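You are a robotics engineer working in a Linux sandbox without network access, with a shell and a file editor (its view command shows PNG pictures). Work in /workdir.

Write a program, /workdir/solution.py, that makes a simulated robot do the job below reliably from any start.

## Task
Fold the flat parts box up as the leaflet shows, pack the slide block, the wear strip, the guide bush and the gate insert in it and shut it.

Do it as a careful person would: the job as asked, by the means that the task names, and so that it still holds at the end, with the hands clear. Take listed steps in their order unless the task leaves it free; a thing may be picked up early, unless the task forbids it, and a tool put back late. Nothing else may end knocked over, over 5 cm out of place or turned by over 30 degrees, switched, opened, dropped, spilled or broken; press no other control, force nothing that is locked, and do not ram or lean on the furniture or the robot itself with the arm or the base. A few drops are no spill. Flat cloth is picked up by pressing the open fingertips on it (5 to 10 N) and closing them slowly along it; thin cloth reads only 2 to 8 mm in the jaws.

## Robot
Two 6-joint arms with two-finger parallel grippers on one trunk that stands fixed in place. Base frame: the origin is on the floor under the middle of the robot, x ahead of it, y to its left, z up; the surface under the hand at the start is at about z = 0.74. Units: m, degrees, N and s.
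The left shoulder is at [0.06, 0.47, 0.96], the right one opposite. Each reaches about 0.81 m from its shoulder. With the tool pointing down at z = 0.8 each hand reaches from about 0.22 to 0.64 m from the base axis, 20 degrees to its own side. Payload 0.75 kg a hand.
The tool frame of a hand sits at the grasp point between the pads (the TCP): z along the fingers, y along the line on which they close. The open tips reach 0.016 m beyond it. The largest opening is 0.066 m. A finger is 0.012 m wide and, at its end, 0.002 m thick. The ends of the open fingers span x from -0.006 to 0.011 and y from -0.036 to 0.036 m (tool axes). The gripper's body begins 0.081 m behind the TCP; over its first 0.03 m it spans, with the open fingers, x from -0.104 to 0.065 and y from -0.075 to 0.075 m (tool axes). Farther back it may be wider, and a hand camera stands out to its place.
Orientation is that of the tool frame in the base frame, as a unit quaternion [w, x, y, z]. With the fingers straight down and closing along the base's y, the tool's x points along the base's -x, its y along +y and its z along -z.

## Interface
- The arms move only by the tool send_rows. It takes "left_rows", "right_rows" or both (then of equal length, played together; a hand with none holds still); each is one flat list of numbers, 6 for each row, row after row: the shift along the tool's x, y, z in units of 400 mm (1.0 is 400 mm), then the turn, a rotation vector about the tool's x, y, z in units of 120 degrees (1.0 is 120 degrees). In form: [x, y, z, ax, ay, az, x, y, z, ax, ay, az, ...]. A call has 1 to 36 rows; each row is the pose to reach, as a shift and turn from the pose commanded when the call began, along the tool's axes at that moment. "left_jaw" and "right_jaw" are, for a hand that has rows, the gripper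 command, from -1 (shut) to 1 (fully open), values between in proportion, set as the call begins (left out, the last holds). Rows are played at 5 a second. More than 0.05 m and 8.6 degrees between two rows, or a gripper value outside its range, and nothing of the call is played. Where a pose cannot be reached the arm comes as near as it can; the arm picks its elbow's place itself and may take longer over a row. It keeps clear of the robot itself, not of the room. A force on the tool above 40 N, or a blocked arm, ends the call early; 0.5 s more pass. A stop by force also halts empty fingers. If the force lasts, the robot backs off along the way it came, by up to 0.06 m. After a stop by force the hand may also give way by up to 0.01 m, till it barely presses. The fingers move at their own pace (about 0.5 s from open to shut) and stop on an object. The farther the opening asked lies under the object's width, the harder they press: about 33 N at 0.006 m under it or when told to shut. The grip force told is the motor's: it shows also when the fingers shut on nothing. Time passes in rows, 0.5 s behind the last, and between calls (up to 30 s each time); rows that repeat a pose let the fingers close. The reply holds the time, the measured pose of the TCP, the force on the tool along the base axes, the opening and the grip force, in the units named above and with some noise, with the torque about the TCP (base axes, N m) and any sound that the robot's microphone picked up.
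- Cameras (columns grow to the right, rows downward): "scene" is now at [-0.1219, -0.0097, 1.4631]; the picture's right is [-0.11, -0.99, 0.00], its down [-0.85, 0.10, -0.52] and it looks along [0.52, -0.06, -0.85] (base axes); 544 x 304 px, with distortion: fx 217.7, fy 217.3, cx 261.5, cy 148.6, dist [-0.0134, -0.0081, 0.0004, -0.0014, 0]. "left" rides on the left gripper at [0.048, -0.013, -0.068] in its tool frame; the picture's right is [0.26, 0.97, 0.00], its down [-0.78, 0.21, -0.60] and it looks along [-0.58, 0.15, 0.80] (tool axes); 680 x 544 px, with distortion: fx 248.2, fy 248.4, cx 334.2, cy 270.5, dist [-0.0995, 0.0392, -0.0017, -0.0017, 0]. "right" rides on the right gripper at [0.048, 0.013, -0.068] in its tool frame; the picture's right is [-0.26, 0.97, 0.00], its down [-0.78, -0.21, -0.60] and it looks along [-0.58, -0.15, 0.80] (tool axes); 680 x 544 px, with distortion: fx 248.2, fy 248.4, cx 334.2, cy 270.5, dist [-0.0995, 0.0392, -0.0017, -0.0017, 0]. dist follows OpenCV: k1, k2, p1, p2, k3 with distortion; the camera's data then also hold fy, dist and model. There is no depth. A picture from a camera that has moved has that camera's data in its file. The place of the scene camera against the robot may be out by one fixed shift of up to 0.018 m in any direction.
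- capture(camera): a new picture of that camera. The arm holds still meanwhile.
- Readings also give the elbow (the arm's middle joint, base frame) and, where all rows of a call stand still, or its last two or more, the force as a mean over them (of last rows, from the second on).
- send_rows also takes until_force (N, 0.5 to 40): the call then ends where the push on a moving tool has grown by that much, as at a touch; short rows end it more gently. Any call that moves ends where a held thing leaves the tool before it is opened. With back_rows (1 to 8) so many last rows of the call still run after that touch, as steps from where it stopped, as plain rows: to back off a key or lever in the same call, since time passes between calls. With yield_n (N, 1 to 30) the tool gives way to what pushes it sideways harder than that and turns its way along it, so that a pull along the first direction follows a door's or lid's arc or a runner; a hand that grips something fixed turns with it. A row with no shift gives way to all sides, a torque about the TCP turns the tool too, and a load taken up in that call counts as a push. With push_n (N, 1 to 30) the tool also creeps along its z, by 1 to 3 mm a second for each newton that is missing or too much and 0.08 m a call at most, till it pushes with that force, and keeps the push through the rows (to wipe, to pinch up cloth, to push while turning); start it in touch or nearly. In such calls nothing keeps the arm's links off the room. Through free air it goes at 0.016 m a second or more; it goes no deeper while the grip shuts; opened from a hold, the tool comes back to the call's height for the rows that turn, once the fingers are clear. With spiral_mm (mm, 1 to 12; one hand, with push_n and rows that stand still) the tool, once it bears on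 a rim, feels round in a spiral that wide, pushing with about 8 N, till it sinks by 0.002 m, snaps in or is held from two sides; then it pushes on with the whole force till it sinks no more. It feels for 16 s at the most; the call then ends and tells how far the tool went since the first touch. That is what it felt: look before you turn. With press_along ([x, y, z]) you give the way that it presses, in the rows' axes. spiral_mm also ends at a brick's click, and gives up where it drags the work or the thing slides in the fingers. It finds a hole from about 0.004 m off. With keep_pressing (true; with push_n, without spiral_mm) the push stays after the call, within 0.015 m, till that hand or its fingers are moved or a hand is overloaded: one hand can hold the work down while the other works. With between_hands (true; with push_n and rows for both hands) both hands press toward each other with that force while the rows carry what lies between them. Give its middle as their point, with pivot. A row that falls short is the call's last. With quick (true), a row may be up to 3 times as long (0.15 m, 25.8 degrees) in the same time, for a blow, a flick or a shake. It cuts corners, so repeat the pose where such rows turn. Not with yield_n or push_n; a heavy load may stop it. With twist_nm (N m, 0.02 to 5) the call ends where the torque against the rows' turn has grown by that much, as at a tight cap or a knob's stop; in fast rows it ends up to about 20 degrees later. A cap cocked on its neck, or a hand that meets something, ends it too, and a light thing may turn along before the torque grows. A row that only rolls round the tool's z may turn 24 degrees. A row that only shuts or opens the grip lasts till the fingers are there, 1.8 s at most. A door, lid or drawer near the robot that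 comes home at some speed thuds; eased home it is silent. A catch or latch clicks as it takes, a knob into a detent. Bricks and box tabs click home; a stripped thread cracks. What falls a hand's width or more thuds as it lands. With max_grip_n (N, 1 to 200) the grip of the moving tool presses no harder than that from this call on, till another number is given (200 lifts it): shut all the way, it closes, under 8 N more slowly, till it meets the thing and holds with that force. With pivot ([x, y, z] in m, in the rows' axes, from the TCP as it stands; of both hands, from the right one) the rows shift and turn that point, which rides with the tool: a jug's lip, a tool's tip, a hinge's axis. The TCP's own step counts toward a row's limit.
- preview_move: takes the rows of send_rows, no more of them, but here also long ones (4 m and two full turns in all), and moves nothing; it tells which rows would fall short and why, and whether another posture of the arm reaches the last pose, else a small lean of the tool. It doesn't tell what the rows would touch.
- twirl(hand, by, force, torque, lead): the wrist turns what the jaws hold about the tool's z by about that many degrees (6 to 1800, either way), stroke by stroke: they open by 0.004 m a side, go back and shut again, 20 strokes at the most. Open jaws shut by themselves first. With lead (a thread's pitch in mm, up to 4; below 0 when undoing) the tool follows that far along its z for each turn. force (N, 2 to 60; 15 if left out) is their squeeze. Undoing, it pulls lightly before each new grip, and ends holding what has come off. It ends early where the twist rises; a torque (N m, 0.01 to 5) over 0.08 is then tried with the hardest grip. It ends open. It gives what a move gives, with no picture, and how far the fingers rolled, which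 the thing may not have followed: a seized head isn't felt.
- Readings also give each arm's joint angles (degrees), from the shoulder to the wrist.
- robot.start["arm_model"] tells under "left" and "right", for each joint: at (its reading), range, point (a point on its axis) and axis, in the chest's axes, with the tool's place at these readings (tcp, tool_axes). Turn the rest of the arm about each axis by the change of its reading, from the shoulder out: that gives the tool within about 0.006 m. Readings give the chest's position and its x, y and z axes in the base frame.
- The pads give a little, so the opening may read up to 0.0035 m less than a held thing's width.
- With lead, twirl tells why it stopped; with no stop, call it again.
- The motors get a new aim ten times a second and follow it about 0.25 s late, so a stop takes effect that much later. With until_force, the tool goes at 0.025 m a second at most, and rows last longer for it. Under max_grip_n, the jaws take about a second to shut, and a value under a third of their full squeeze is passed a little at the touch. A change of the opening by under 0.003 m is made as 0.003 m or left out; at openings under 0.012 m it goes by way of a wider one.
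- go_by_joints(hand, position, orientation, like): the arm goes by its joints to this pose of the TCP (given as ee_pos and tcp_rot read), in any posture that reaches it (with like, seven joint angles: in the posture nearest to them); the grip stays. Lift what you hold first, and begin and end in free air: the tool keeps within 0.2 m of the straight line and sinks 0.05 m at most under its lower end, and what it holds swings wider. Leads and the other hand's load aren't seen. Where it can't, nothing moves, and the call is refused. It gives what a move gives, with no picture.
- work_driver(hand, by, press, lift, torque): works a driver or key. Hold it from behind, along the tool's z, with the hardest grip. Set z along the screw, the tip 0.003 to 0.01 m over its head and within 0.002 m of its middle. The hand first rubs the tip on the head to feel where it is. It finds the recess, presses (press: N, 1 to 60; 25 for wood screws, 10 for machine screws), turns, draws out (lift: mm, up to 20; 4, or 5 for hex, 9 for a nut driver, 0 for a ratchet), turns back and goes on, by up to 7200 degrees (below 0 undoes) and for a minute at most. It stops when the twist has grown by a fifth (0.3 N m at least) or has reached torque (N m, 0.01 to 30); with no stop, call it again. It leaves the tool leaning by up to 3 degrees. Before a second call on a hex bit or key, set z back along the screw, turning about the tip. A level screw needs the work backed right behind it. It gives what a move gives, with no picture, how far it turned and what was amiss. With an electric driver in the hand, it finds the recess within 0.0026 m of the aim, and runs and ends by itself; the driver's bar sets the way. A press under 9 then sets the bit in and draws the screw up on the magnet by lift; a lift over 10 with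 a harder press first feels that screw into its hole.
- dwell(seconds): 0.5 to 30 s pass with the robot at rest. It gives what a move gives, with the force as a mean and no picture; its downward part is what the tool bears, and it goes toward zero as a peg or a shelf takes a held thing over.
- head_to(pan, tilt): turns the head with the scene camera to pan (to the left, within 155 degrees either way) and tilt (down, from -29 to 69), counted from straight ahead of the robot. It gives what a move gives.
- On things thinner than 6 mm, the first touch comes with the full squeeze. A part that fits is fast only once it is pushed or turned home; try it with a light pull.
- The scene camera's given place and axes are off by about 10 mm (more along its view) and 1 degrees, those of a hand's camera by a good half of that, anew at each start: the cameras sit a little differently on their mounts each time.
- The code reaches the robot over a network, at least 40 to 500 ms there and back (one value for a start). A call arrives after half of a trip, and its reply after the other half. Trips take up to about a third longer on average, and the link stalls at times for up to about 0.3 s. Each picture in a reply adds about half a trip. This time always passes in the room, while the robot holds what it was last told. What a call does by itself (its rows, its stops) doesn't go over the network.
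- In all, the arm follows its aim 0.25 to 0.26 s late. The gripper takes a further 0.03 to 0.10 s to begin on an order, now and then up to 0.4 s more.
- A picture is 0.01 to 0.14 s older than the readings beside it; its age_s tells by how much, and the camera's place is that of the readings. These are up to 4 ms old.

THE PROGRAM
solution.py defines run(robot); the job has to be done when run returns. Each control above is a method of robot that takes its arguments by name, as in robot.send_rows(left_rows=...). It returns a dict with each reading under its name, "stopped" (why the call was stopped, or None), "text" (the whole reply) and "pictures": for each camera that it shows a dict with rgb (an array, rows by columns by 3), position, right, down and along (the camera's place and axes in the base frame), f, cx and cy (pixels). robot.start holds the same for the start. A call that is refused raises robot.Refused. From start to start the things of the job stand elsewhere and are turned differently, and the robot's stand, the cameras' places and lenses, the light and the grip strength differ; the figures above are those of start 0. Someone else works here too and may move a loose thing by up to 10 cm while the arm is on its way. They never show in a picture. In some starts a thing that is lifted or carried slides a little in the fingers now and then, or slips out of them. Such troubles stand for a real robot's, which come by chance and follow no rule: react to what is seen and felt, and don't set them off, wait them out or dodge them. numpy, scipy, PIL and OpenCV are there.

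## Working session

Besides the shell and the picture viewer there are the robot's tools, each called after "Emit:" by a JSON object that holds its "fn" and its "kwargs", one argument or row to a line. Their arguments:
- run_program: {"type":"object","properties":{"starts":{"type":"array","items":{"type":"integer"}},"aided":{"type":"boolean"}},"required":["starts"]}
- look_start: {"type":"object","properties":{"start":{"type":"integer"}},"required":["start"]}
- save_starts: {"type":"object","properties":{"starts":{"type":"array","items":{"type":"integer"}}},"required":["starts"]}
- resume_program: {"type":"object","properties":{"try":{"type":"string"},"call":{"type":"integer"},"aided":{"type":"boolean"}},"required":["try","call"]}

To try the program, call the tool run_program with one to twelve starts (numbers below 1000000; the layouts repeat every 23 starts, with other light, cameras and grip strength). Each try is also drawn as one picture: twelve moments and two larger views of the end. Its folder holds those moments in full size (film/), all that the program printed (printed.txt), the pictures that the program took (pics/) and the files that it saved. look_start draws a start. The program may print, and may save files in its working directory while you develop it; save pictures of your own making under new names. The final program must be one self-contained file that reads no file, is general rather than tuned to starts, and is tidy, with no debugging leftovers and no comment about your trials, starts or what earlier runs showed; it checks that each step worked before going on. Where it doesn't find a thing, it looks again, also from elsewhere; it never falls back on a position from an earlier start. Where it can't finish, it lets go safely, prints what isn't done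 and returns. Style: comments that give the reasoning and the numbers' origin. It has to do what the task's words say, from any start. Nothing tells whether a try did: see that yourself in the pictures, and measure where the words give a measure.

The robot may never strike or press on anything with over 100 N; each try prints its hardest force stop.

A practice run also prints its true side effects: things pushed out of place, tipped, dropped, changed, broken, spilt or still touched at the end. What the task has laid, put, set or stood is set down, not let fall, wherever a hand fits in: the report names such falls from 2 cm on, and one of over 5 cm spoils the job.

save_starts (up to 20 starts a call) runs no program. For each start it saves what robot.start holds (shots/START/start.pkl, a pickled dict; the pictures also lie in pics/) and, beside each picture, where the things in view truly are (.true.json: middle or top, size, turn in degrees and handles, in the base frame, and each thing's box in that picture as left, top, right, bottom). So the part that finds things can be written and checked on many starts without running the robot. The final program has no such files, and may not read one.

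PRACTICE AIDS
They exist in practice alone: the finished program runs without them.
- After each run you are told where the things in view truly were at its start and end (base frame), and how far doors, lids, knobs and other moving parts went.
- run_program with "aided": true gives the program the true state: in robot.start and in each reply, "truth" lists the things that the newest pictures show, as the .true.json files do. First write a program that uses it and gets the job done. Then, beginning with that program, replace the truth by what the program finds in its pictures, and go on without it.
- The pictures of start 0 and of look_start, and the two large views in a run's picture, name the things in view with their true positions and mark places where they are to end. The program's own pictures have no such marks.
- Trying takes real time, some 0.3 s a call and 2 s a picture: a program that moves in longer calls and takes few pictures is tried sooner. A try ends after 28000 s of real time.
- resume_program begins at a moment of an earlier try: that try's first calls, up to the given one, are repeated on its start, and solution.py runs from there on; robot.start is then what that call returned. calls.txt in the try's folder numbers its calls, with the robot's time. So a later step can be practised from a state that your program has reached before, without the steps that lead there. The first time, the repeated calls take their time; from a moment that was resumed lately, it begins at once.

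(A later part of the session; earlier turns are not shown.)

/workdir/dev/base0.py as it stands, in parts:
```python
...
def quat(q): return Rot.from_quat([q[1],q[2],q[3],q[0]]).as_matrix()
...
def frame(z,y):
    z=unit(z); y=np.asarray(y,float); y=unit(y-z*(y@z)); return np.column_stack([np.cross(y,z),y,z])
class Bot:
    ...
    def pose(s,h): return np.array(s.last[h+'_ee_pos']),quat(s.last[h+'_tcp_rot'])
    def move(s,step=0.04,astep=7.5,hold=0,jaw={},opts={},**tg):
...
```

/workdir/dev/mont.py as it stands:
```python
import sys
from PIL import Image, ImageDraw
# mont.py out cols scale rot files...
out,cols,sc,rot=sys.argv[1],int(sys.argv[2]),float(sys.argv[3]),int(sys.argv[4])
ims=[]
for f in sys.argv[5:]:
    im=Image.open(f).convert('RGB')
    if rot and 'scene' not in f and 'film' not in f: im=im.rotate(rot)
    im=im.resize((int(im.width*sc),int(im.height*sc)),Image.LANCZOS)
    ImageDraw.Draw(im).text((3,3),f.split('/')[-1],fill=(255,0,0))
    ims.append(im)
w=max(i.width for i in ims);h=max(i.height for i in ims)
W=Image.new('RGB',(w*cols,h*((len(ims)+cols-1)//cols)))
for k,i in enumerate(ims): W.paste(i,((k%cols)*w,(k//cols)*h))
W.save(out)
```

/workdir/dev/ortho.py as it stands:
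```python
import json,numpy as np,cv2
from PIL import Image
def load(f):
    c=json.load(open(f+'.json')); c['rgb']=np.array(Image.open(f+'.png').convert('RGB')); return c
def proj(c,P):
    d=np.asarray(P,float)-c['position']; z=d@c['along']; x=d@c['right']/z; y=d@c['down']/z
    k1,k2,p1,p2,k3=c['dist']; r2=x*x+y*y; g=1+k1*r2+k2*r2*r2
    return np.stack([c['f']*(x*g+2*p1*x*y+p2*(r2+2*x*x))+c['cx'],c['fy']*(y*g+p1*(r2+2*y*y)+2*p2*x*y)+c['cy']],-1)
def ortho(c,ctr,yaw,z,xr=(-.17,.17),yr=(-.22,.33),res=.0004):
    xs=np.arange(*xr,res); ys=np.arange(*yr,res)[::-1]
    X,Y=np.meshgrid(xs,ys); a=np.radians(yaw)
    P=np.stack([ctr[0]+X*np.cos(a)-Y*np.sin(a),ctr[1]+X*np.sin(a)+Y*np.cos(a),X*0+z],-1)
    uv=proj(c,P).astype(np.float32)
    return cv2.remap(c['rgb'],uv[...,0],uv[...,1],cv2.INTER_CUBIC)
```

View /tmp/a.png

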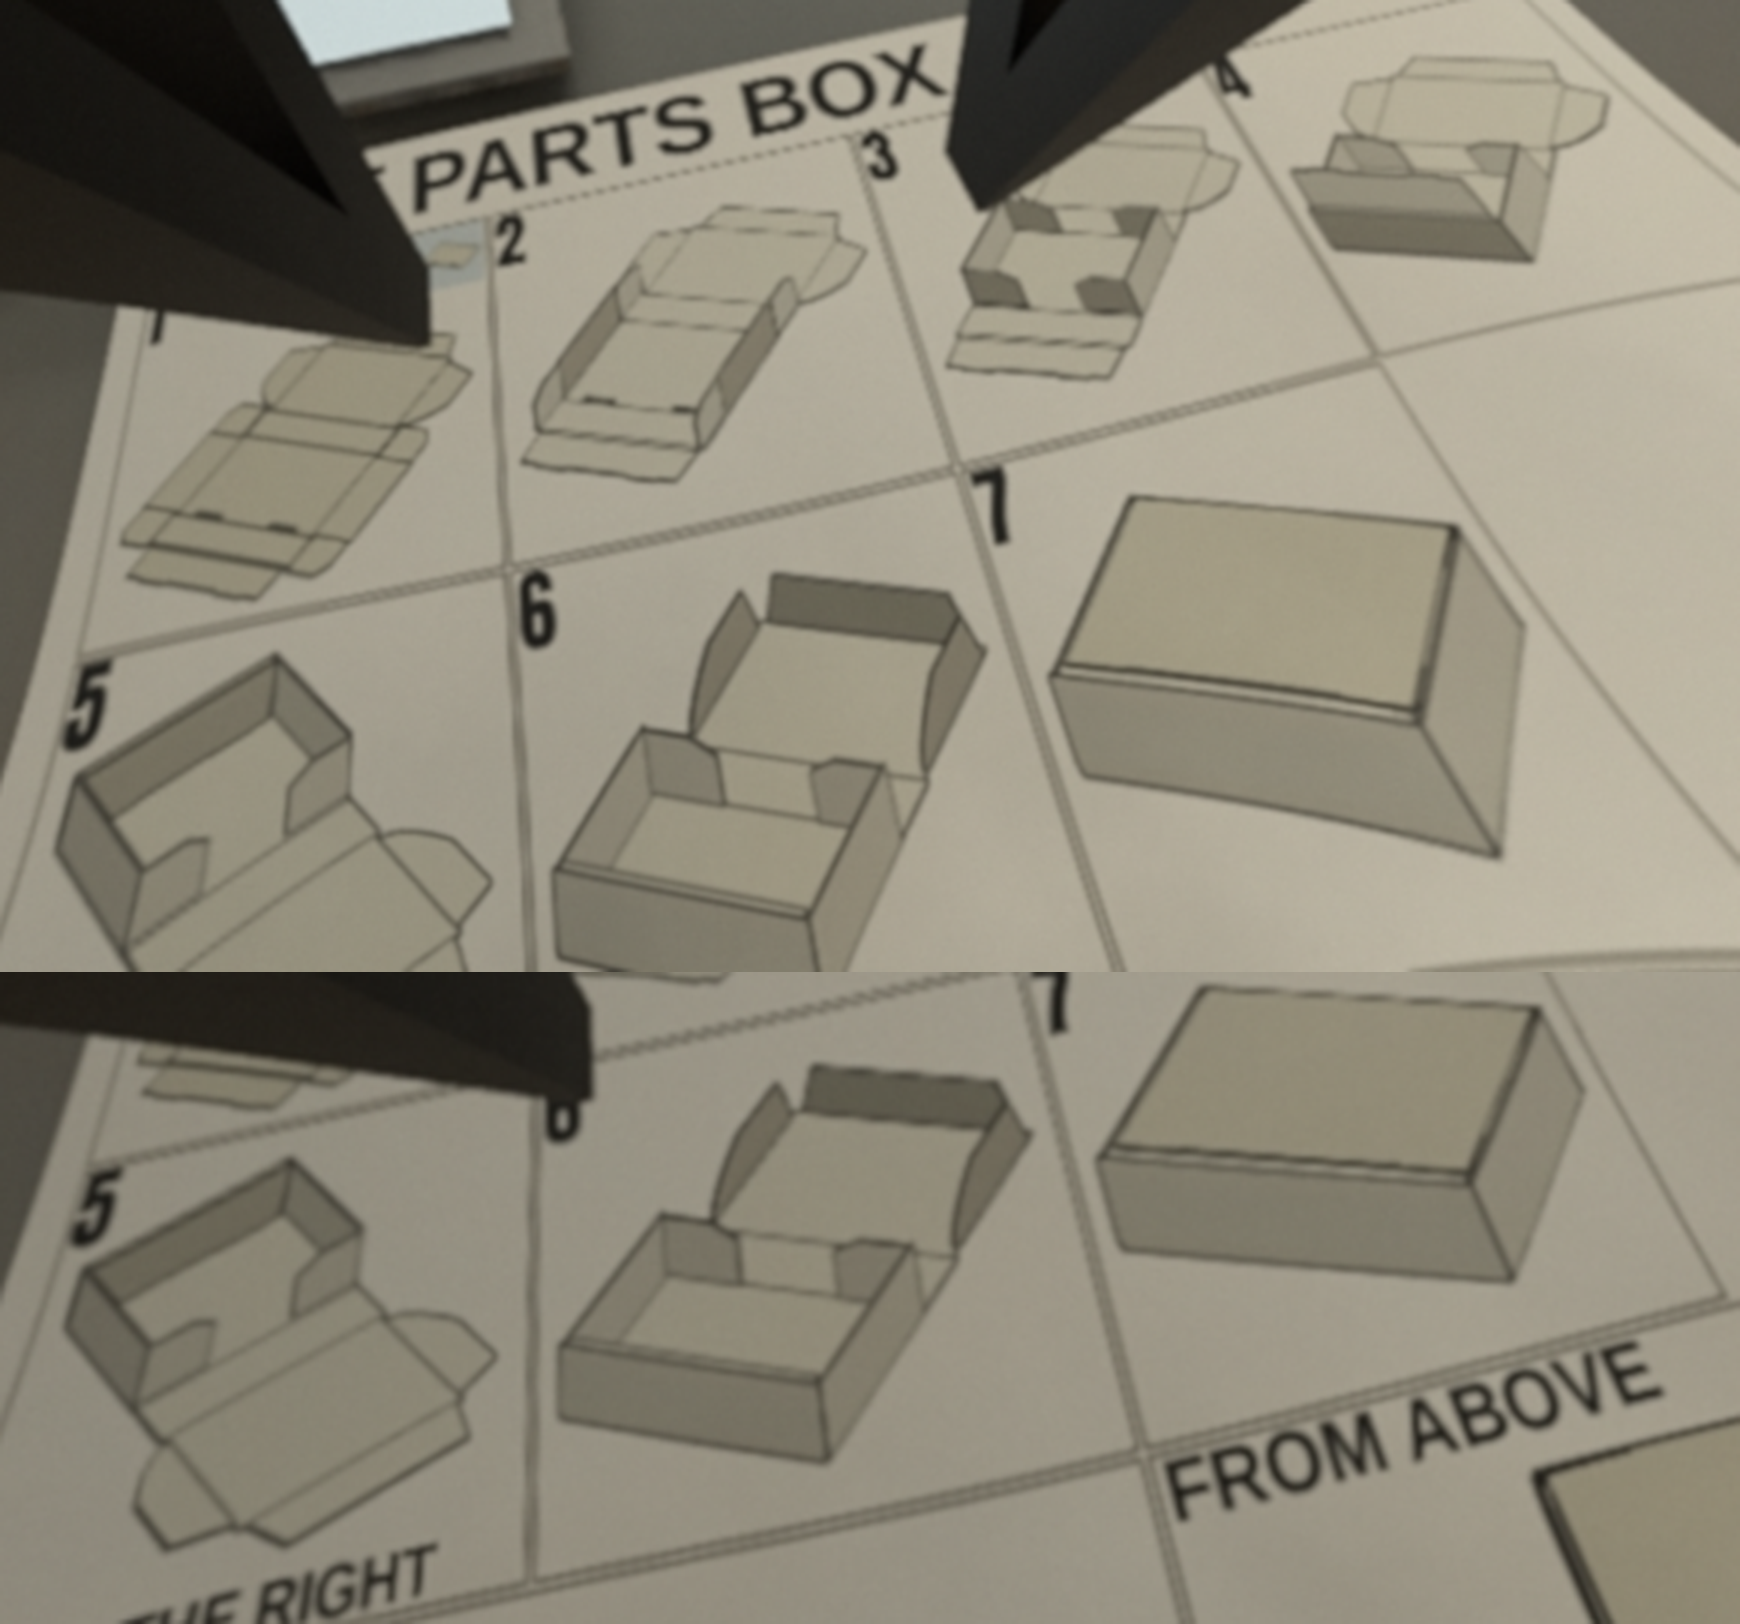

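View /tmp/b.png

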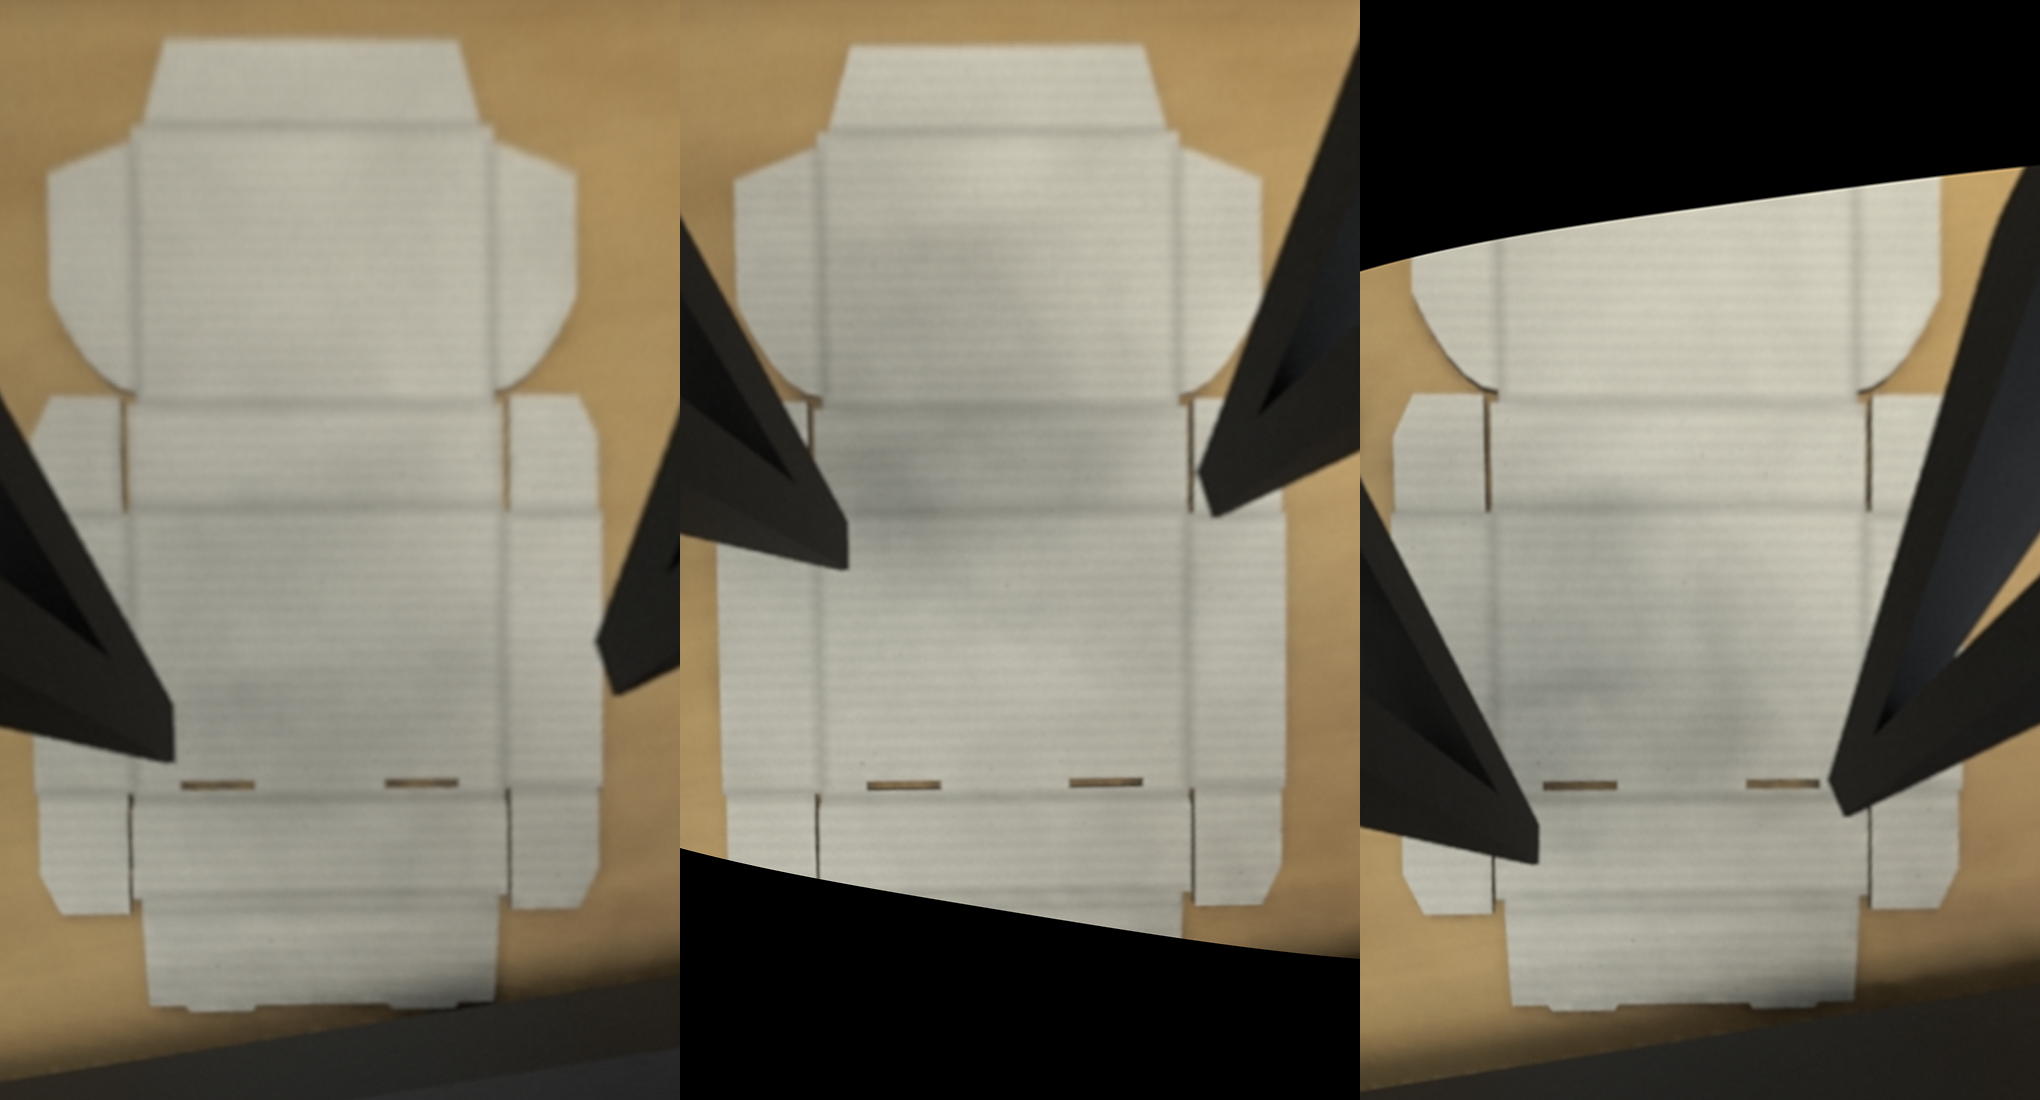

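```bash
cd /workdir; cat > dev/kin.py <<'E'
SH={'left':np.array([.06,.47,.96]),'right':np.array([.06,-.47,.96])}
L1,A1,L2,L3=.3059,np.radians(11.31),.300,.1997
LIM=np.radians([[-175,175],[-104,70],[2,178],[-175,175],[-105,126],[-175,175]])
def Rx(a): c,s=np.cos(a),np.sin(a); return np.array([[1,0,0],[0,c,-s],[0,s,c]])
def Ry(a): c,s=np.cos(a),np.sin(a); return np.array([[c,0,s],[0,1,0],[-s,0,c]])
def Rz(a): c,s=np.cos(a),np.sin(a); return np.array([[c,-s,0],[s,c,0],[0,0,1]])
def fk(h,q,full=False):
    g=1 if h=='right' else -1
    R=Rz(g*q[0]); e=SH[h]+R@Ry(q[1]+A1)@[0,0,L1]
    R=R@Ry(q[1]+q[2]); w=e+R@[0,0,L2]
    R=R@Rz(g*q[3])@Ry(q[4])@Rz(g*q[5])
    p=w+R[:,2]*L3
    return (p,R,e,w) if full else (p,R)
def ik(h,p,R,flip=False):
    g=1 if h=='right' else -1
    w=np.asarray(p)-R[:,2]*L3-SH[h]; d=np.linalg.norm(w)
    if d>L1+L2-1e-4: return None
    q1=np.arctan2(w[1],w[0]); ang=np.arctan2(np.hypot(w[0],w[1]),w[2])
    a=np.arccos(np.clip((L1*L1+d*d-L2*L2)/(2*L1*d),-1,1)); b=np.arccos(np.clip((L2*L2+d*d-L1*L1)/(2*L2*d),-1,1))
    q2=ang-a-A1; q3=ang+b-q2
    M=(Rz(q1)@Ry(q2+q3)).T@R
    s=-1 if flip else 1
    q5=s*np.arccos(np.clip(M[2,2],-1,1)); q4=np.arctan2(s*M[1,2],s*M[0,2]); q6=np.arctan2(s*M[2,1],-s*M[2,0])
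    return np.array([g*q1,q2,q3,g*q4,q5,g*q6])
def margin(q):
    return -99 if q is None else np.degrees(min((q-LIM[:,0]).min(),(LIM[:,1]-q).min()))
E
python3 - <<'E'
exec(open('/workdir/dev/base0.py').read()); exec(open('/workdir/dev/kin.py').read())
np.set_printoptions(precision=4,suppress=True)
for s in range(4):
    d=pickle.load(open(f'/workdir/shots/{s}/start.pkl','rb'))
    for h in('left','right'):
        q=np.radians(np.delete(d[h+'_joint angles'],2)); p,R=fk(h,q)
        print(s,h,(p-d[h+'_ee_pos'])*1000,np.degrees(Rot.from_matrix(R.T@quat(d[h+'_tcp_rot'])).as_rotvec()),np.degrees(ik(h,d[h+'_ee_pos'],quat(d[h+'_tcp_rot']))-q))
        c=d['pictures'][h]; Rt=quat(d[h+'_tcp_rot'])
        print('   cam',Rt.T@(c['position']-d[h+'_ee_pos']),Rt.T@c['along'],Rt.T@c['right'],c['f'],c['cx'],c['cy'],c['dist'],c['rgb'].shape)
print(np.degrees(ik('right',[0.559,-0.192,0.9307],quat([0.377,-0.001,0.926,0.0]))))
ims=[]
for s in range(8):
    d=pickle.load(open(f'/workdir/shots/{s}/start.pkl','rb'))
    im=d['pictures']['right']['rgb']; print(im.shape,d['pictures']['right']['f'],d['pictures']['scene']['rgb'].shape); ims.append(im)
from PIL import Image
Image.fromarray(np.vstack([np.hstack(ims[:4]),np.hstack(ims[4:])])).resize((2040,816)).save('/tmp/a.png')
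E
```

```text
0 left [-0.095  -0.5087 -0.3399] [ 0.0377 -0.0679 -0.0926] [-0.0512 -0.1115  0.0928 -0.0182 -0.0571  0.0425]
   cam [ 0.0473 -0.0118 -0.0672] [-0.5778  0.1519  0.8019] [0.2553 0.9669 0.0008] 248.2 334.2 270.5 [-0.0995  0.0392 -0.0017 -0.0017  0.    ] (544, 680, 3)
0 right [-0.1298  0.1848 -0.6458] [-0.0892 -0.1763 -0.0287] [-0.0071 -0.1539  0.0889 -0.0505 -0.1262 -0.0271]
   cam [ 0.0479  0.0131 -0.0673] [-0.577  -0.1543  0.8021] [-0.2565  0.9666  0.0012] 248.2 334.2 270.5 [-0.0995  0.0392 -0.0017 -0.0017  0.    ] (544, 680, 3)
1 left [ 0.5777 -0.3916 -0.0821] [ 0.016  -0.092   0.0051] [ 0.035  -0.1864  0.2214 -0.0463 -0.1159  0.0339]
   cam [ 0.0485 -0.0124 -0.0674] [-0.5758  0.1535  0.803 ] [ 0.2571  0.9663 -0.0003] 248.2 334.2 270.5 [-0.0995  0.0392 -0.0017 -0.0017  0.    ] (544, 680, 3)
1 right [ 0.1358  0.1823 -0.7915] [-0.0567 -0.1212  0.0463] [ 0.0273 -0.1779  0.1621 -0.0684 -0.0989  0.0702]
   cam [ 0.0476  0.0124 -0.0675] [-0.5766 -0.1517  0.8027] [-0.2556  0.9668 -0.0009] 248.2 334.2 270.5 [-0.0995  0.0392 -0.0017 -0.0017  0.    ] (544, 680, 3)
2 left [-0.1461 -0.1147 -0.4211] [ 0.0931 -0.1448  0.0053] [-0.0282 -0.1172  0.0707  0.0041 -0.1257 -0.0345]
   cam [ 0.047  -0.0115 -0.0672] [-0.576   0.1549  0.8026] [ 0.2583  0.966  -0.0009] 248.2 334.2 270.5 [-0.0995  0.0392 -0.0017 -0.0017  0.    ] (544, 680, 3)
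2 right [-0.208   0.4355 -0.23  ] [ 0.012  -0.0866  0.0569] [-0.0128 -0.0909  0.0993 -0.0831 -0.0396  0.0302]
   cam [ 0.0481  0.013  -0.067 ] [-0.576  -0.1522  0.803 ] [-0.2552  0.9669  0.0001] 248.2 334.2 270.5 [-0.0995  0.0392 -0.0017 -0.0017  0.    ] (544, 680, 3)
3 left [ 0.7074 -0.35   -0.2384] [-0.0002 -0.0828  0.0143] [ 0.0426 -0.1976  0.2068 -0.047  -0.0769  0.0294]
   cam [ 0.0441 -0.013  -0.0632] [-0.576   0.1542  0.8028] [ 0.2572  0.9663 -0.001 ] 248.2 334.2 270.5 [-0.0995  0.0392 -0.0017 -0.0017  0.    ] (544, 680, 3)
3 right [-0.2504  0.3748 -0.1577] [ 0.0369 -0.0167  0.0565] [-0.0346 -0.032   0.0211 -0.0335  0.0353  0.0283]
   cam [ 0.0469  0.0125 -0.067 ] [-0.5773 -0.1508  0.8025] [-0.2554  0.9668 -0.0019] 248.2 334.2 270.5 [-0.0995  0.0392 -0.0017 -0.0017  0.    ] (544, 680, 3)
[ 37.6986  25.7306  90.0676 -46.5833  35.9587  69.3754]
(544, 680, 3) 248.2 (304, 544, 3)
(544, 680, 3) 248.2 (304, 544, 3)
(544, 680, 3) 248.2 (304, 544, 3)
(544, 680, 3) 248.2 (304, 544, 3)
(544, 680, 3) 248.2 (304, 544, 3)
(544, 680, 3) 248.2 (304, 544, 3)
(544, 680, 3) 248.2 (304, 544, 3)
(544, 680, 3) 248.2 (304, 544, 3)
```

View /tmp/a.png

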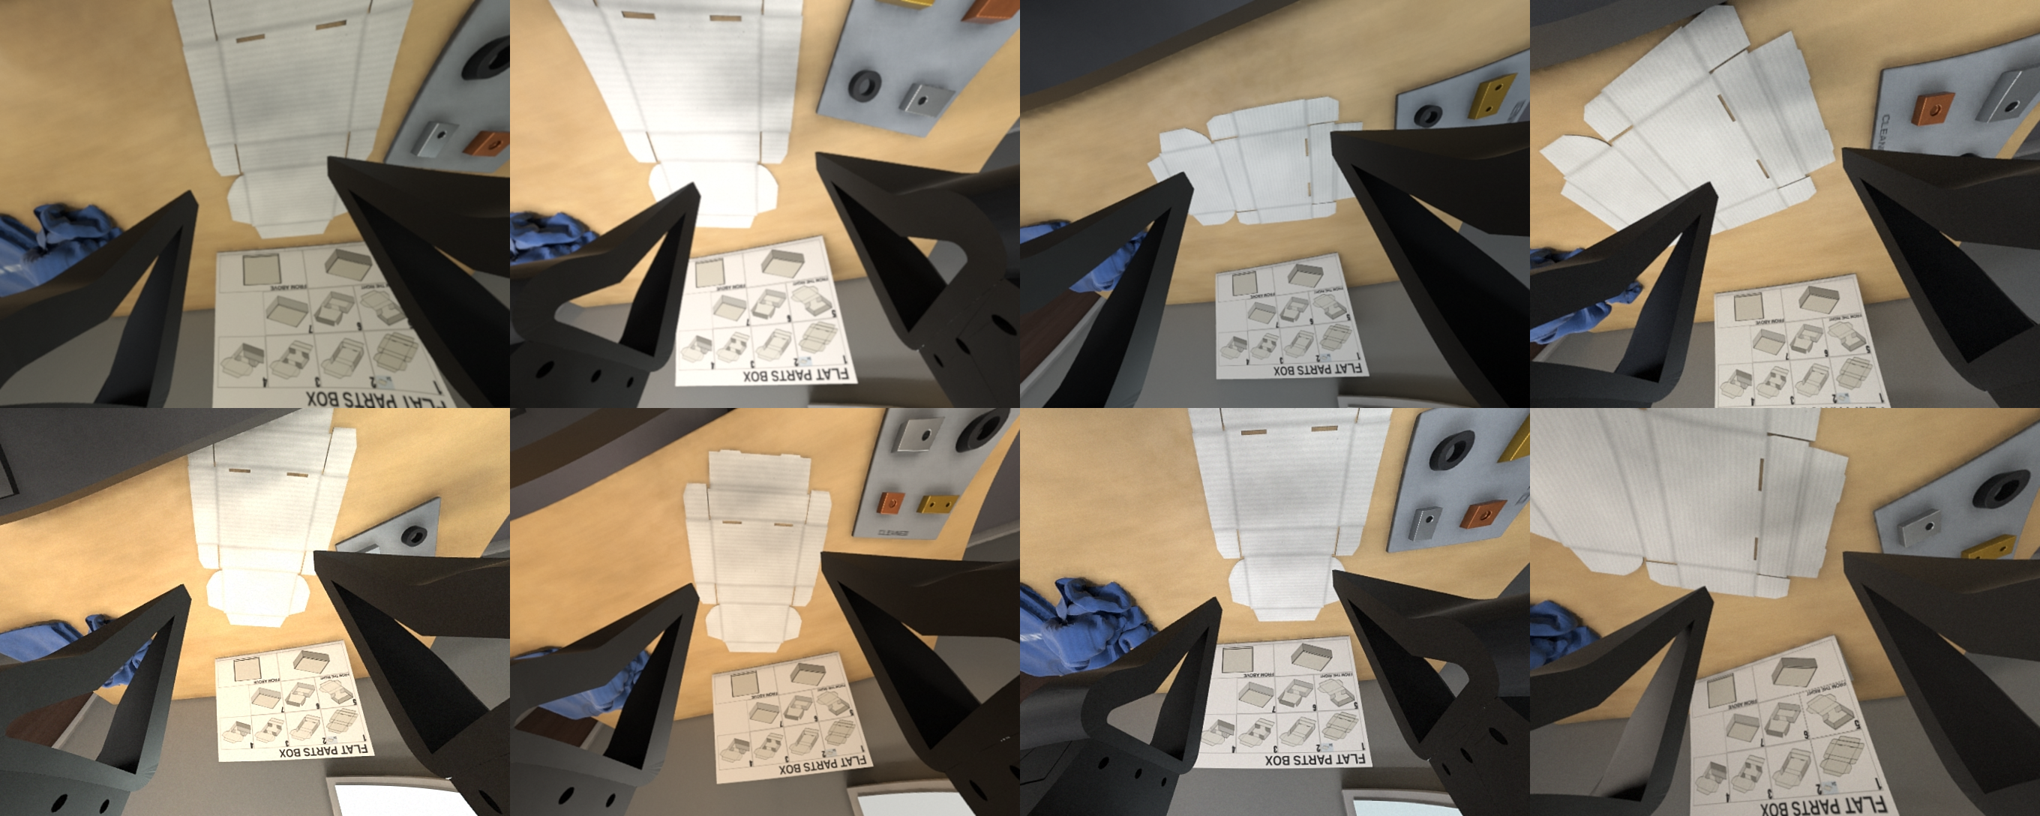

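```bash
cd /workdir; cat > /tmp/exp.py <<'E'
def run(robot):
    b=Bot(robot)
    D=frame([0,0,-1],[0,1,0])
    # left tool looks toward -y ; camera axis horizontal
    camR=np.column_stack([[0.2553,0.9669,0.0],[-0.7753,0.2047,-0.5973],[-0.5775,0.1525,0.8020]]) # right, down, along in tool
    Wc=np.column_stack([[1,0,0],[0,0,1],[0,-1,0]])
    Wc=np.column_stack([np.cross([0,0,1],[0,-1,0]),[0,0,1],[0,-1,0]])
    RL=Wc@camR.T
    RL=Rot.from_matrix(RL).as_matrix()
    pc=np.array([.35,.06,1.04]); pl=pc-RL@np.array([.048,-.013,-.068])
    print(np.degrees(ik('left',pl,RL)),pl)
    b.move(left=(pl,RL),right=([.35,-.17,.90],D),hold=2,jaw={'right':1})
    for yaw in (0,-45,-90,-135,-180):
        R=Rz(np.radians(yaw))@D
        print(yaw,np.degrees(ik('right',[.35,-.13,.93],R)))
    for yaw in (0,45,90):
        R=Rz(np.radians(yaw))@D
        b.move(right=([.35,-.12,.95],R),hold=3)
        print(b.pose('right'))
        robot.capture(camera='left')
    b.move(right=([.35,-.12,.95],R),hold=5,jaw={'right':-1})
    robot.capture(camera='left'); robot.capture(camera='right')
    b.move(right=([.35,-.12,.95],D),hold=3,jaw={'right':0})
    b.move(right=([.35,-.12,.95],Rz(np.radians(-90))@D),hold=3,jaw={'right':0})
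    robot.capture(camera='left'); robot.capture(camera='right')
    robot.head_to(pan=0,tilt=50); robot.capture(camera='scene')
E
cat dev/base0.py dev/kin.py /tmp/exp.py > solution.py
```

```text
(no output)
```

Emit:
{"fn": "run_program", "kwargs": {
  "starts": [0]
}}

```text
start 0: the program ran to its end; ended at 26 s after 16 calls; force stops 0; side effects: none; picture: runs/005_start0/film.png
truly, at the start (base frame, m): flat parts box middle [0.352, -0.146, 0.741], turned -98.0 degrees; slide block middle [0.473, 0.059, 0.761], turned 160.0 degrees; flat parts box inside top [0.354, -0.146, 0.743], turned -98.0 degrees; wear strip middle [0.417, 0.172, 0.76], turned 160.0 degrees; guide bush middle [0.387, 0.091, 0.761], turned 160.0 degrees; gate insert middle [0.503, 0.14, 0.76], turned 160.0 degrees; flat parts box right side middle [0.336, -0.261, 0.741], turned to 0.0 degrees (shut 90.0, open 0.0); flat parts box back wall middle [0.448, -0.159, 0.741], turned to -0.0 degrees (shut 90.0, open 0.0); flat parts box right back ear middle [0.431, -0.274, 0.741], turned to 0.0 degrees (shut 90.0, open 0.0); flat parts box front wall middle [0.257, -0.132, 0.741], turned to -0.0 degrees (shut 90.0, open 0.0); flat parts box right front ear middle [0.239, -0.247, 0.741], turned to -0.0 degrees (shut 90.0, open 0.0); grey kit board middle [0.449, 0.123, 0.746], turned 160.0 degrees; flat parts box wall top middle [0.23, -0.128, 0.741], turned to -0.0 degrees (shut 90.0, open 0.0); flat parts box left side middle [0.369, -0.031, 0.741], turned to 0.0 degrees (shut 90.0, open 0.0); flat parts box lid middle [0.538, -0.172, 0.741], turned to 0.0 degrees (shut 90.0, open 0.0); flat parts box right lid wing middle [0.526, -0.277, 0.741], turned to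 0.0 degrees (shut 90.0, open 0.0)
truly, at the end (base frame, m): flat parts box middle [0.352, -0.146, 0.741], turned -98.0 degrees; slide block middle [0.473, 0.059, 0.761], turned 160.0 degrees; flat parts box inside top [0.354, -0.146, 0.743], turned -98.0 degrees; wear strip middle [0.417, 0.172, 0.76], turned 160.0 degrees; guide bush middle [0.387, 0.091, 0.761], turned 160.0 degrees; gate insert middle [0.503, 0.14, 0.76], turned 160.0 degrees; flat parts box left side middle [0.369, -0.031, 0.741], turned to 0.0 degrees (shut 90.0, open 0.0); flat parts box front wall middle [0.257, -0.132, 0.741], turned to -0.0 degrees (shut 90.0, open 0.0); flat parts box back wall middle [0.448, -0.159, 0.741], turned to -0.0 degrees (shut 90.0, open 0.0); flat parts box wall top middle [0.23, -0.128, 0.741], turned to -0.0 degrees (shut 90.0, open 0.0); flat parts box left front ear middle [0.272, -0.017, 0.741], turned to -0.0 degrees (shut 90.0, open 0.0); flat parts box left back ear middle [0.464, -0.045, 0.741], turned to 0.0 degrees (shut 90.0, open 0.0); flat parts box right side middle [0.336, -0.261, 0.741], turned to 0.0 degrees (shut 90.0, open 0.0); flat parts box inner wall middle [0.202, -0.124, 0.741], turned to 0.0 degrees (shut 90.0, open 0.0); flat parts box right front ear middle [0.239, -0.247, 0.741], turned to -0.0 degrees (shut 90.0, open 0.0); flat parts box right back ear middle [0.431, -0.274, 0.741], turned to 0.0 degrees (shut 90.0, open 0.0)
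truly, parts that move: flat parts box right side turns from 90 (shut) to 0 (open) degrees: 0 at the start, 0 to 0 on the way, 0 at the end; flat parts box back wall turns from 90 (shut) to 0 (open) degrees: -0 at the start, -0 to -0 on the way, -0 at the end; flat parts box right back ear turns from 90 (shut) to 0 (open) degrees: 0 at the start, 0 to 0 on the way, 0 at the end; flat parts box front wall turns from 90 (shut) to 0 (open) degrees: -0 at the start, -0 to -0 on the way, -0 at the end; flat parts box right front ear turns from 90 (shut) to 0 (open) degrees: -0 at the start, -0 to -0 on the way, -0 at the end; flat parts box wall top turns from 90 (shut) to 0 (open) degrees: -0 at the start, -0 to -0 on the way, -0 at the end; flat parts box left side turns from 90 (shut) to 0 (open) degrees: 0 at the start, 0 to 0 on the way, 0 at the end; flat parts box lid turns from 90 (shut) to 0 (open) degrees: 0 at the start, 0 to 0 on the way, 0 at the end
[ 49.00949311  18.13375029  84.93548835  49.77298391  43.55237273
 -82.81413851] [ 0.35031459 -0.02423988  1.03926247]
0 [49.53777251 20.41434977 87.14233955  0.         72.44331069 49.53777251]
-45 [49.53777251 20.41434977 87.14233955  0.         72.44331069 94.53777251]
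-90 [ 49.53777251  20.41434977  87.14233955   0.          72.44331069
 139.53777251]
-135 [  49.53777251   20.41434977   87.14233955    0.           72.44331069
 -175.46222749]
-180 [  49.53777251   20.41434977   87.14233955    0.           72.44331069
 -130.46222749]
(array([ 0.3502, -0.1221,  0.9522]), array([[-9.99992e-01, -3.99998e-03, -3.99998e-06],
       [-3.99998e-03,  9.99990e-01,  1.99999e-03],
       [-3.99998e-06,  1.99999e-03, -9.99998e-01]]))
(array([ 0.3504, -0.1213,  0.9517]), array([[-7.12507268e-01, -7.01664320e-01,  7.58556022e-04],
       [-7.01664320e-01,  7.12505266e-01, -1.85135704e-03],
       [ 7.58556022e-04, -1.85135704e-03, -9.99997999e-01]]))
(array([ 0.3721, -0.1394,  0.9508]), array([[-0.16495015, -0.98627917,  0.00669734],
       [-0.98629517,  0.16492013, -0.0048144 ],
       [ 0.00364381, -0.00739969, -0.99996598]]))
```

```bash
cd /workdir; P=runs/005_start0/pics; ls $P | grep png | tr '\n' ' '; python3 dev/mont.py /tmp/a.png 3 1 180 $(ls $P/*left.png | tail -n +2) $(ls $P/*right.png | tail -n +2|head -1)
```

```text
000_left.png 000_right.png 000_scene.png 004_left.png 006_left.png 009_left.png 011_left.png 012_right.png 016_left.png 017_right.png 020_scene.png 
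```

View /tmp/a.png

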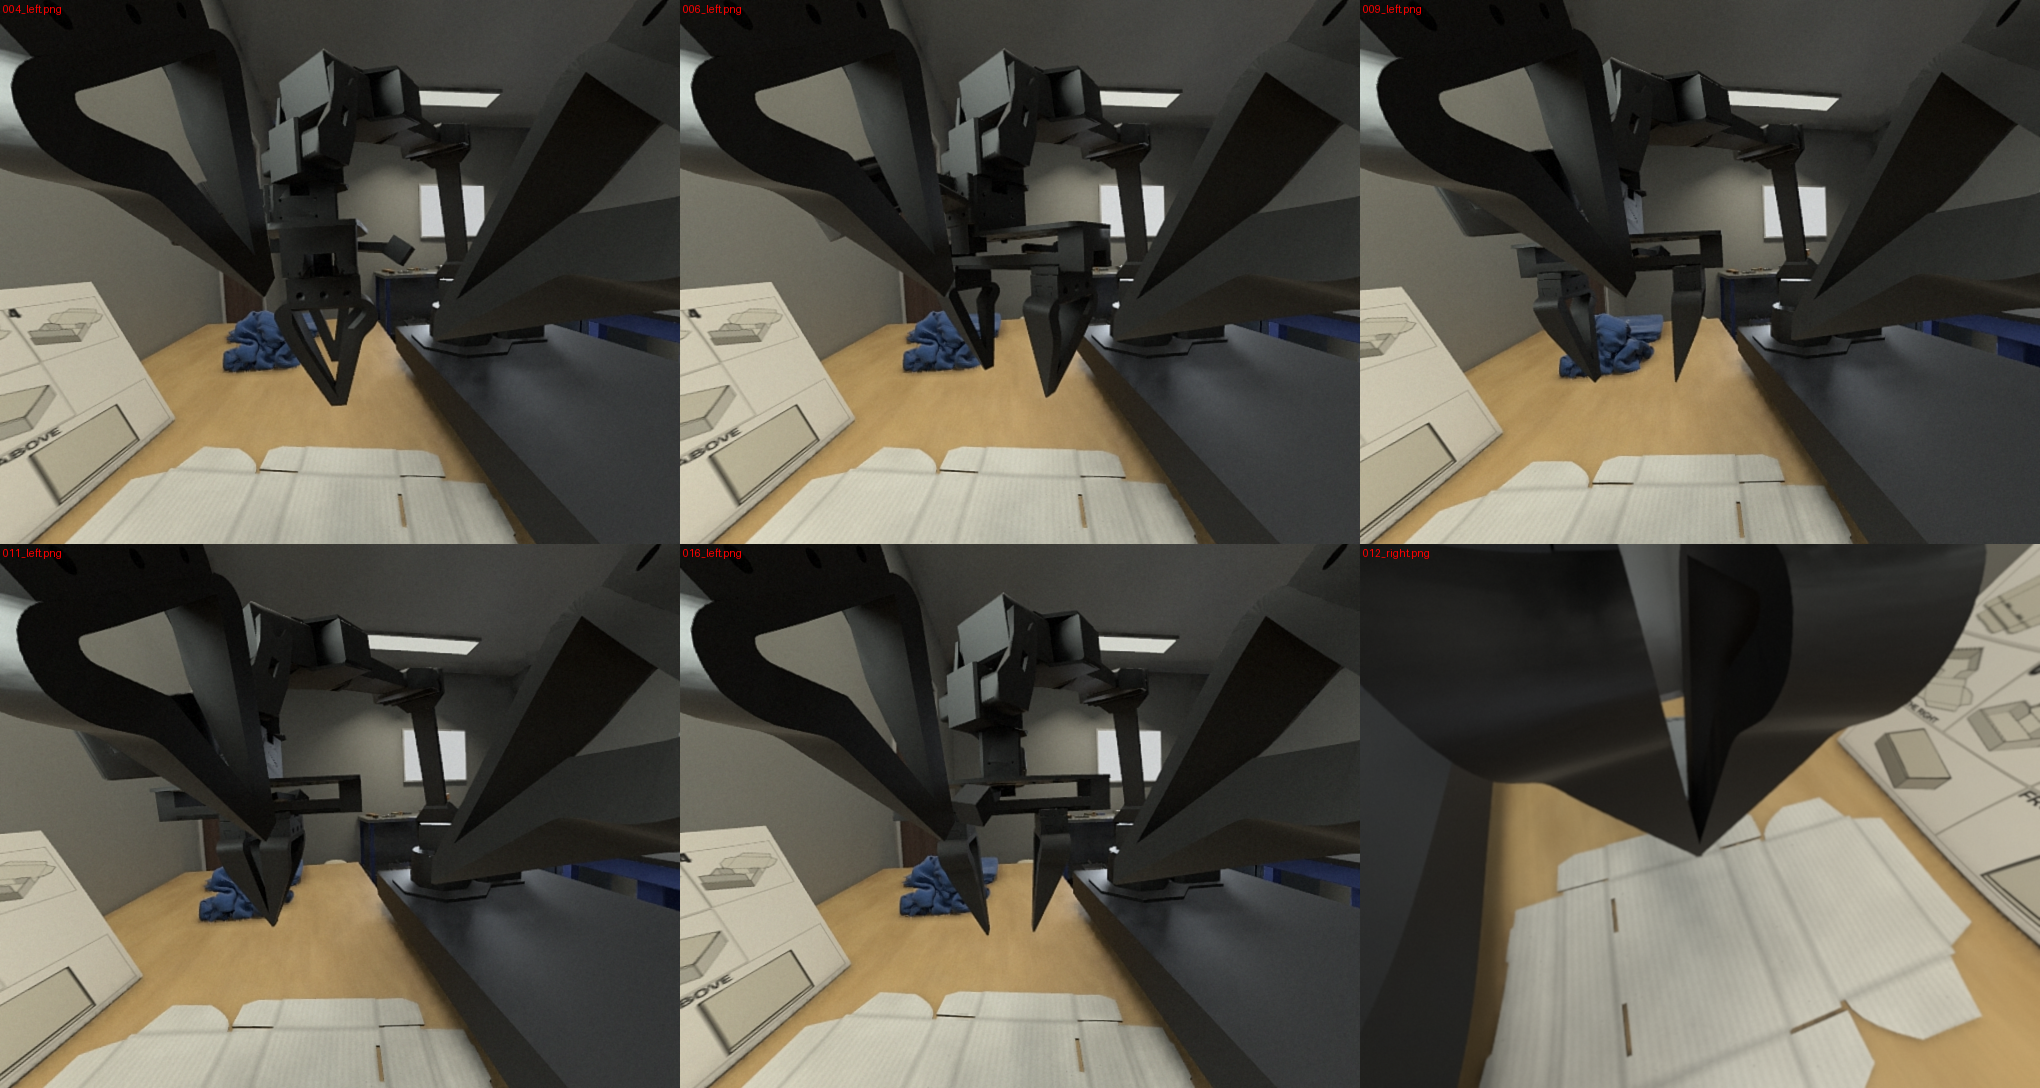

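```bash
cd /workdir; cat runs/005_start0/calls.txt | head -20 | tr '\n' ';'; python3 - <<'E'
import sys; sys.path.insert(0,'/workdir/dev')
from ortho import *
def plane(c,o,u,v,ur,vr,res=.0003):
    U,V=np.meshgrid(np.arange(*ur,res),np.arange(*vr,res)[::-1])
    P=np.array(o)+U[...,None]*np.array(u)+V[...,None]*np.array(v)
    uv=proj(c,P).astype(np.float32); im=cv2.remap(c['rgb'],uv[...,0],uv[...,1],cv2.INTER_CUBIC)
    im=(255*(im/255.)**.55).astype(np.uint8)
    for k in np.arange(-.2,.3,.02):
        x=int((k-ur[0])/res); y=int((vr[1]-k)/res)
        if 0<=x<im.shape[1]: im[::4,x]=(255,0,0) if abs(k)>1e-6 else (0,255,0)
        if 0<=y<im.shape[0]: im[y,::4]=(255,0,0) if abs(k)>1e-6 else (0,255,0)
    return im
P='/workdir/runs/005_start0/pics/'
a=plane(load(P+'004_left'),[.3502,-.1221+.036,.9522],[-1,0,0],[0,0,1],(-.12,.09),(-.04,.2))
b=plane(load(P+'016_left'),[.3502,-.1221,.9522],[-1,0,0],[0,0,1],(-.1,.1),(-.04,.2))
c=plane(load(P+'011_left'),[.3721,-.1394,.9508],[-.986,.165,0],[0,0,1],(-.1,.1),(-.04,.2))
Image.fromarray(np.hstack([a,b,c])).save('/tmp/a.png')
E
```

```text
1 4.3 s send_rows;2 6.0 s send_rows;3 6.3 s capture;4 9.0 s send_rows;5 9.2 s capture;6 11.9 s send_rows;7 12.2 s capture;8 14.6 s send_rows;9 14.9 s capture;10 15.3 s capture;11 19.2 s send_rows;12 22.9 s send_rows;13 23.2 s capture;14 23.6 s capture;15 25.0 s head_to;16 25.3 s capture;
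```

View /tmp/a.png

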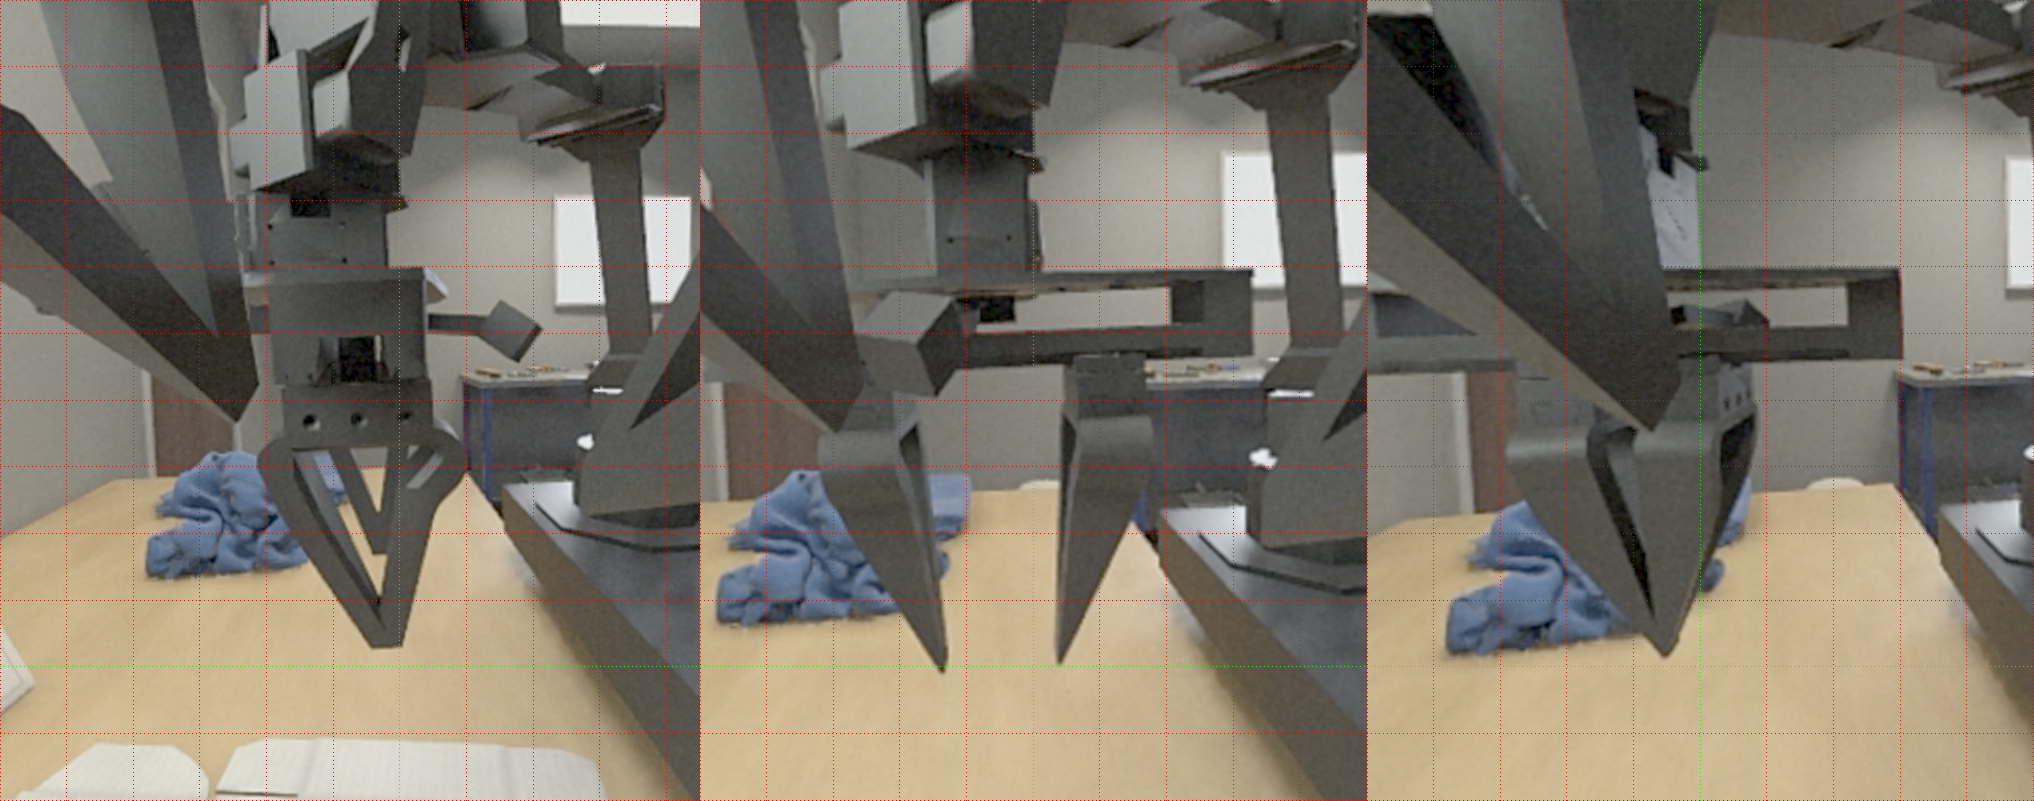

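```bash
cd /workdir; cat > dev/util0.py <<'E'
np.set_printoptions(precision=1,suppress=True,linewidth=200)
LOG=open('log.txt','w')
def log(*a): print(*a,file=LOG); LOG.flush()
SHORT={'right side':'RS','left side':'LS','back wall':'BW','front wall':'FW','wall top':'WT','inner wall':'IW','right back ear':'RBE','left back ear':'LBE','right front ear':'RFE','left front ear':'LFE','lid':'LID','lid flap':'FLAP','right lid wing':'RW','left lid wing':'LW'}
def tstr(r):
    o=[]
    for t in r.get('truth') or []:
        n=t['name'].replace('flat parts box','').strip()
        if n=='': o.insert(0,'box %s y%s t%s'%(t['centre'],t['yaw'],t['tilt']))
        elif 'now' in t and abs(t['now'])>0.5: o.append('%s=%d'%(SHORT[n],t['now']))
    return ' '.join(o)
def boxT(r):
    t=[t for t in r['truth'] if t['name']=='flat parts box'][0]
    return np.array([t['centre'][0],t['centre'][1],.74]),Rz(np.radians(t['yaw']))
E
cat > /tmp/exp.py <<'E'
def run(robot):
    b=Bot(robot); o,B=boxT(robot.start)
    def W(p): return o+B@np.array(p)/1000
    def tool(tip,z,y,off=(0.004,0,0.016)):
        R=frame(B@np.array(z,float),B@np.array(y,float)); return W(tip)-R@np.array(off),R
    def rep(tag,h,off=(0.004,0,0.016)):
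        p,R=b.pose(h); pc,Rc=b.cmd[h]
        log(tag,h,'cmd',B.T@(pc+Rc@off-o)*1000,'got',B.T@(p+R@off-o)*1000,'F',B.T@b.last.get(h+'_mean force',b.last[h+'_force']),tstr(b.last),b.last['stopped'] or '')
    zl=[.7,-.1,-.75]; yl=[0,1,0]
    a=np.radians(55); zr=[-np.sin(a),0,-np.cos(a)]; yr=[np.cos(a),0,-np.sin(a)]
    offR=(0.004,0.035,0.016)
    for h,T in(('left',tool([-30,0,3],zl,yl)),('right',tool([150,0,0],zr,yr,offR))): log(np.degrees(ik(h,*T)))
    b.move(left=tool([-30,0,60],zl,yl),right=tool([165,0,50],zr,yr,offR),jaw={'left':-1,'right':1},hold=2)
    robot.capture(camera='scene')
    for z in (25,15,10,5,0,-4,-8,-12):
        b.move(left=tool([-30,0,z+3],zl,yl),right=tool([165,0,z],zr,yr,offR),hold=2,step=.01)
        rep('down','left'); rep('down','right',offR)
    robot.capture(camera='right');robot.capture(camera='left');robot.capture(camera='scene')
    for x in (155,145,140,135,130,125,120,115):
        b.move(right=tool([x,0,-6],zr,yr,offR),hold=2,step=.005); rep('in','right',offR)
    robot.capture(camera='right');robot.capture(camera='left');robot.capture(camera='scene')
    for x,z in ((115,5),(115,10),(112,20),(105,25),(95,25)):
        b.move(right=tool([x,0,z],zr,yr,offR),hold=2,step=.005); rep('up','right',offR)
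    robot.capture(camera='right');robot.capture(camera='left');robot.capture(camera='scene')
    b.move(right=tool([160,0,25],zr,yr,offR),hold=2,step=.01); rep('out','right',offR)
E
cat dev/base0.py dev/kin.py dev/util0.py /tmp/exp.py > solution.py
```

```text
(no output)
```

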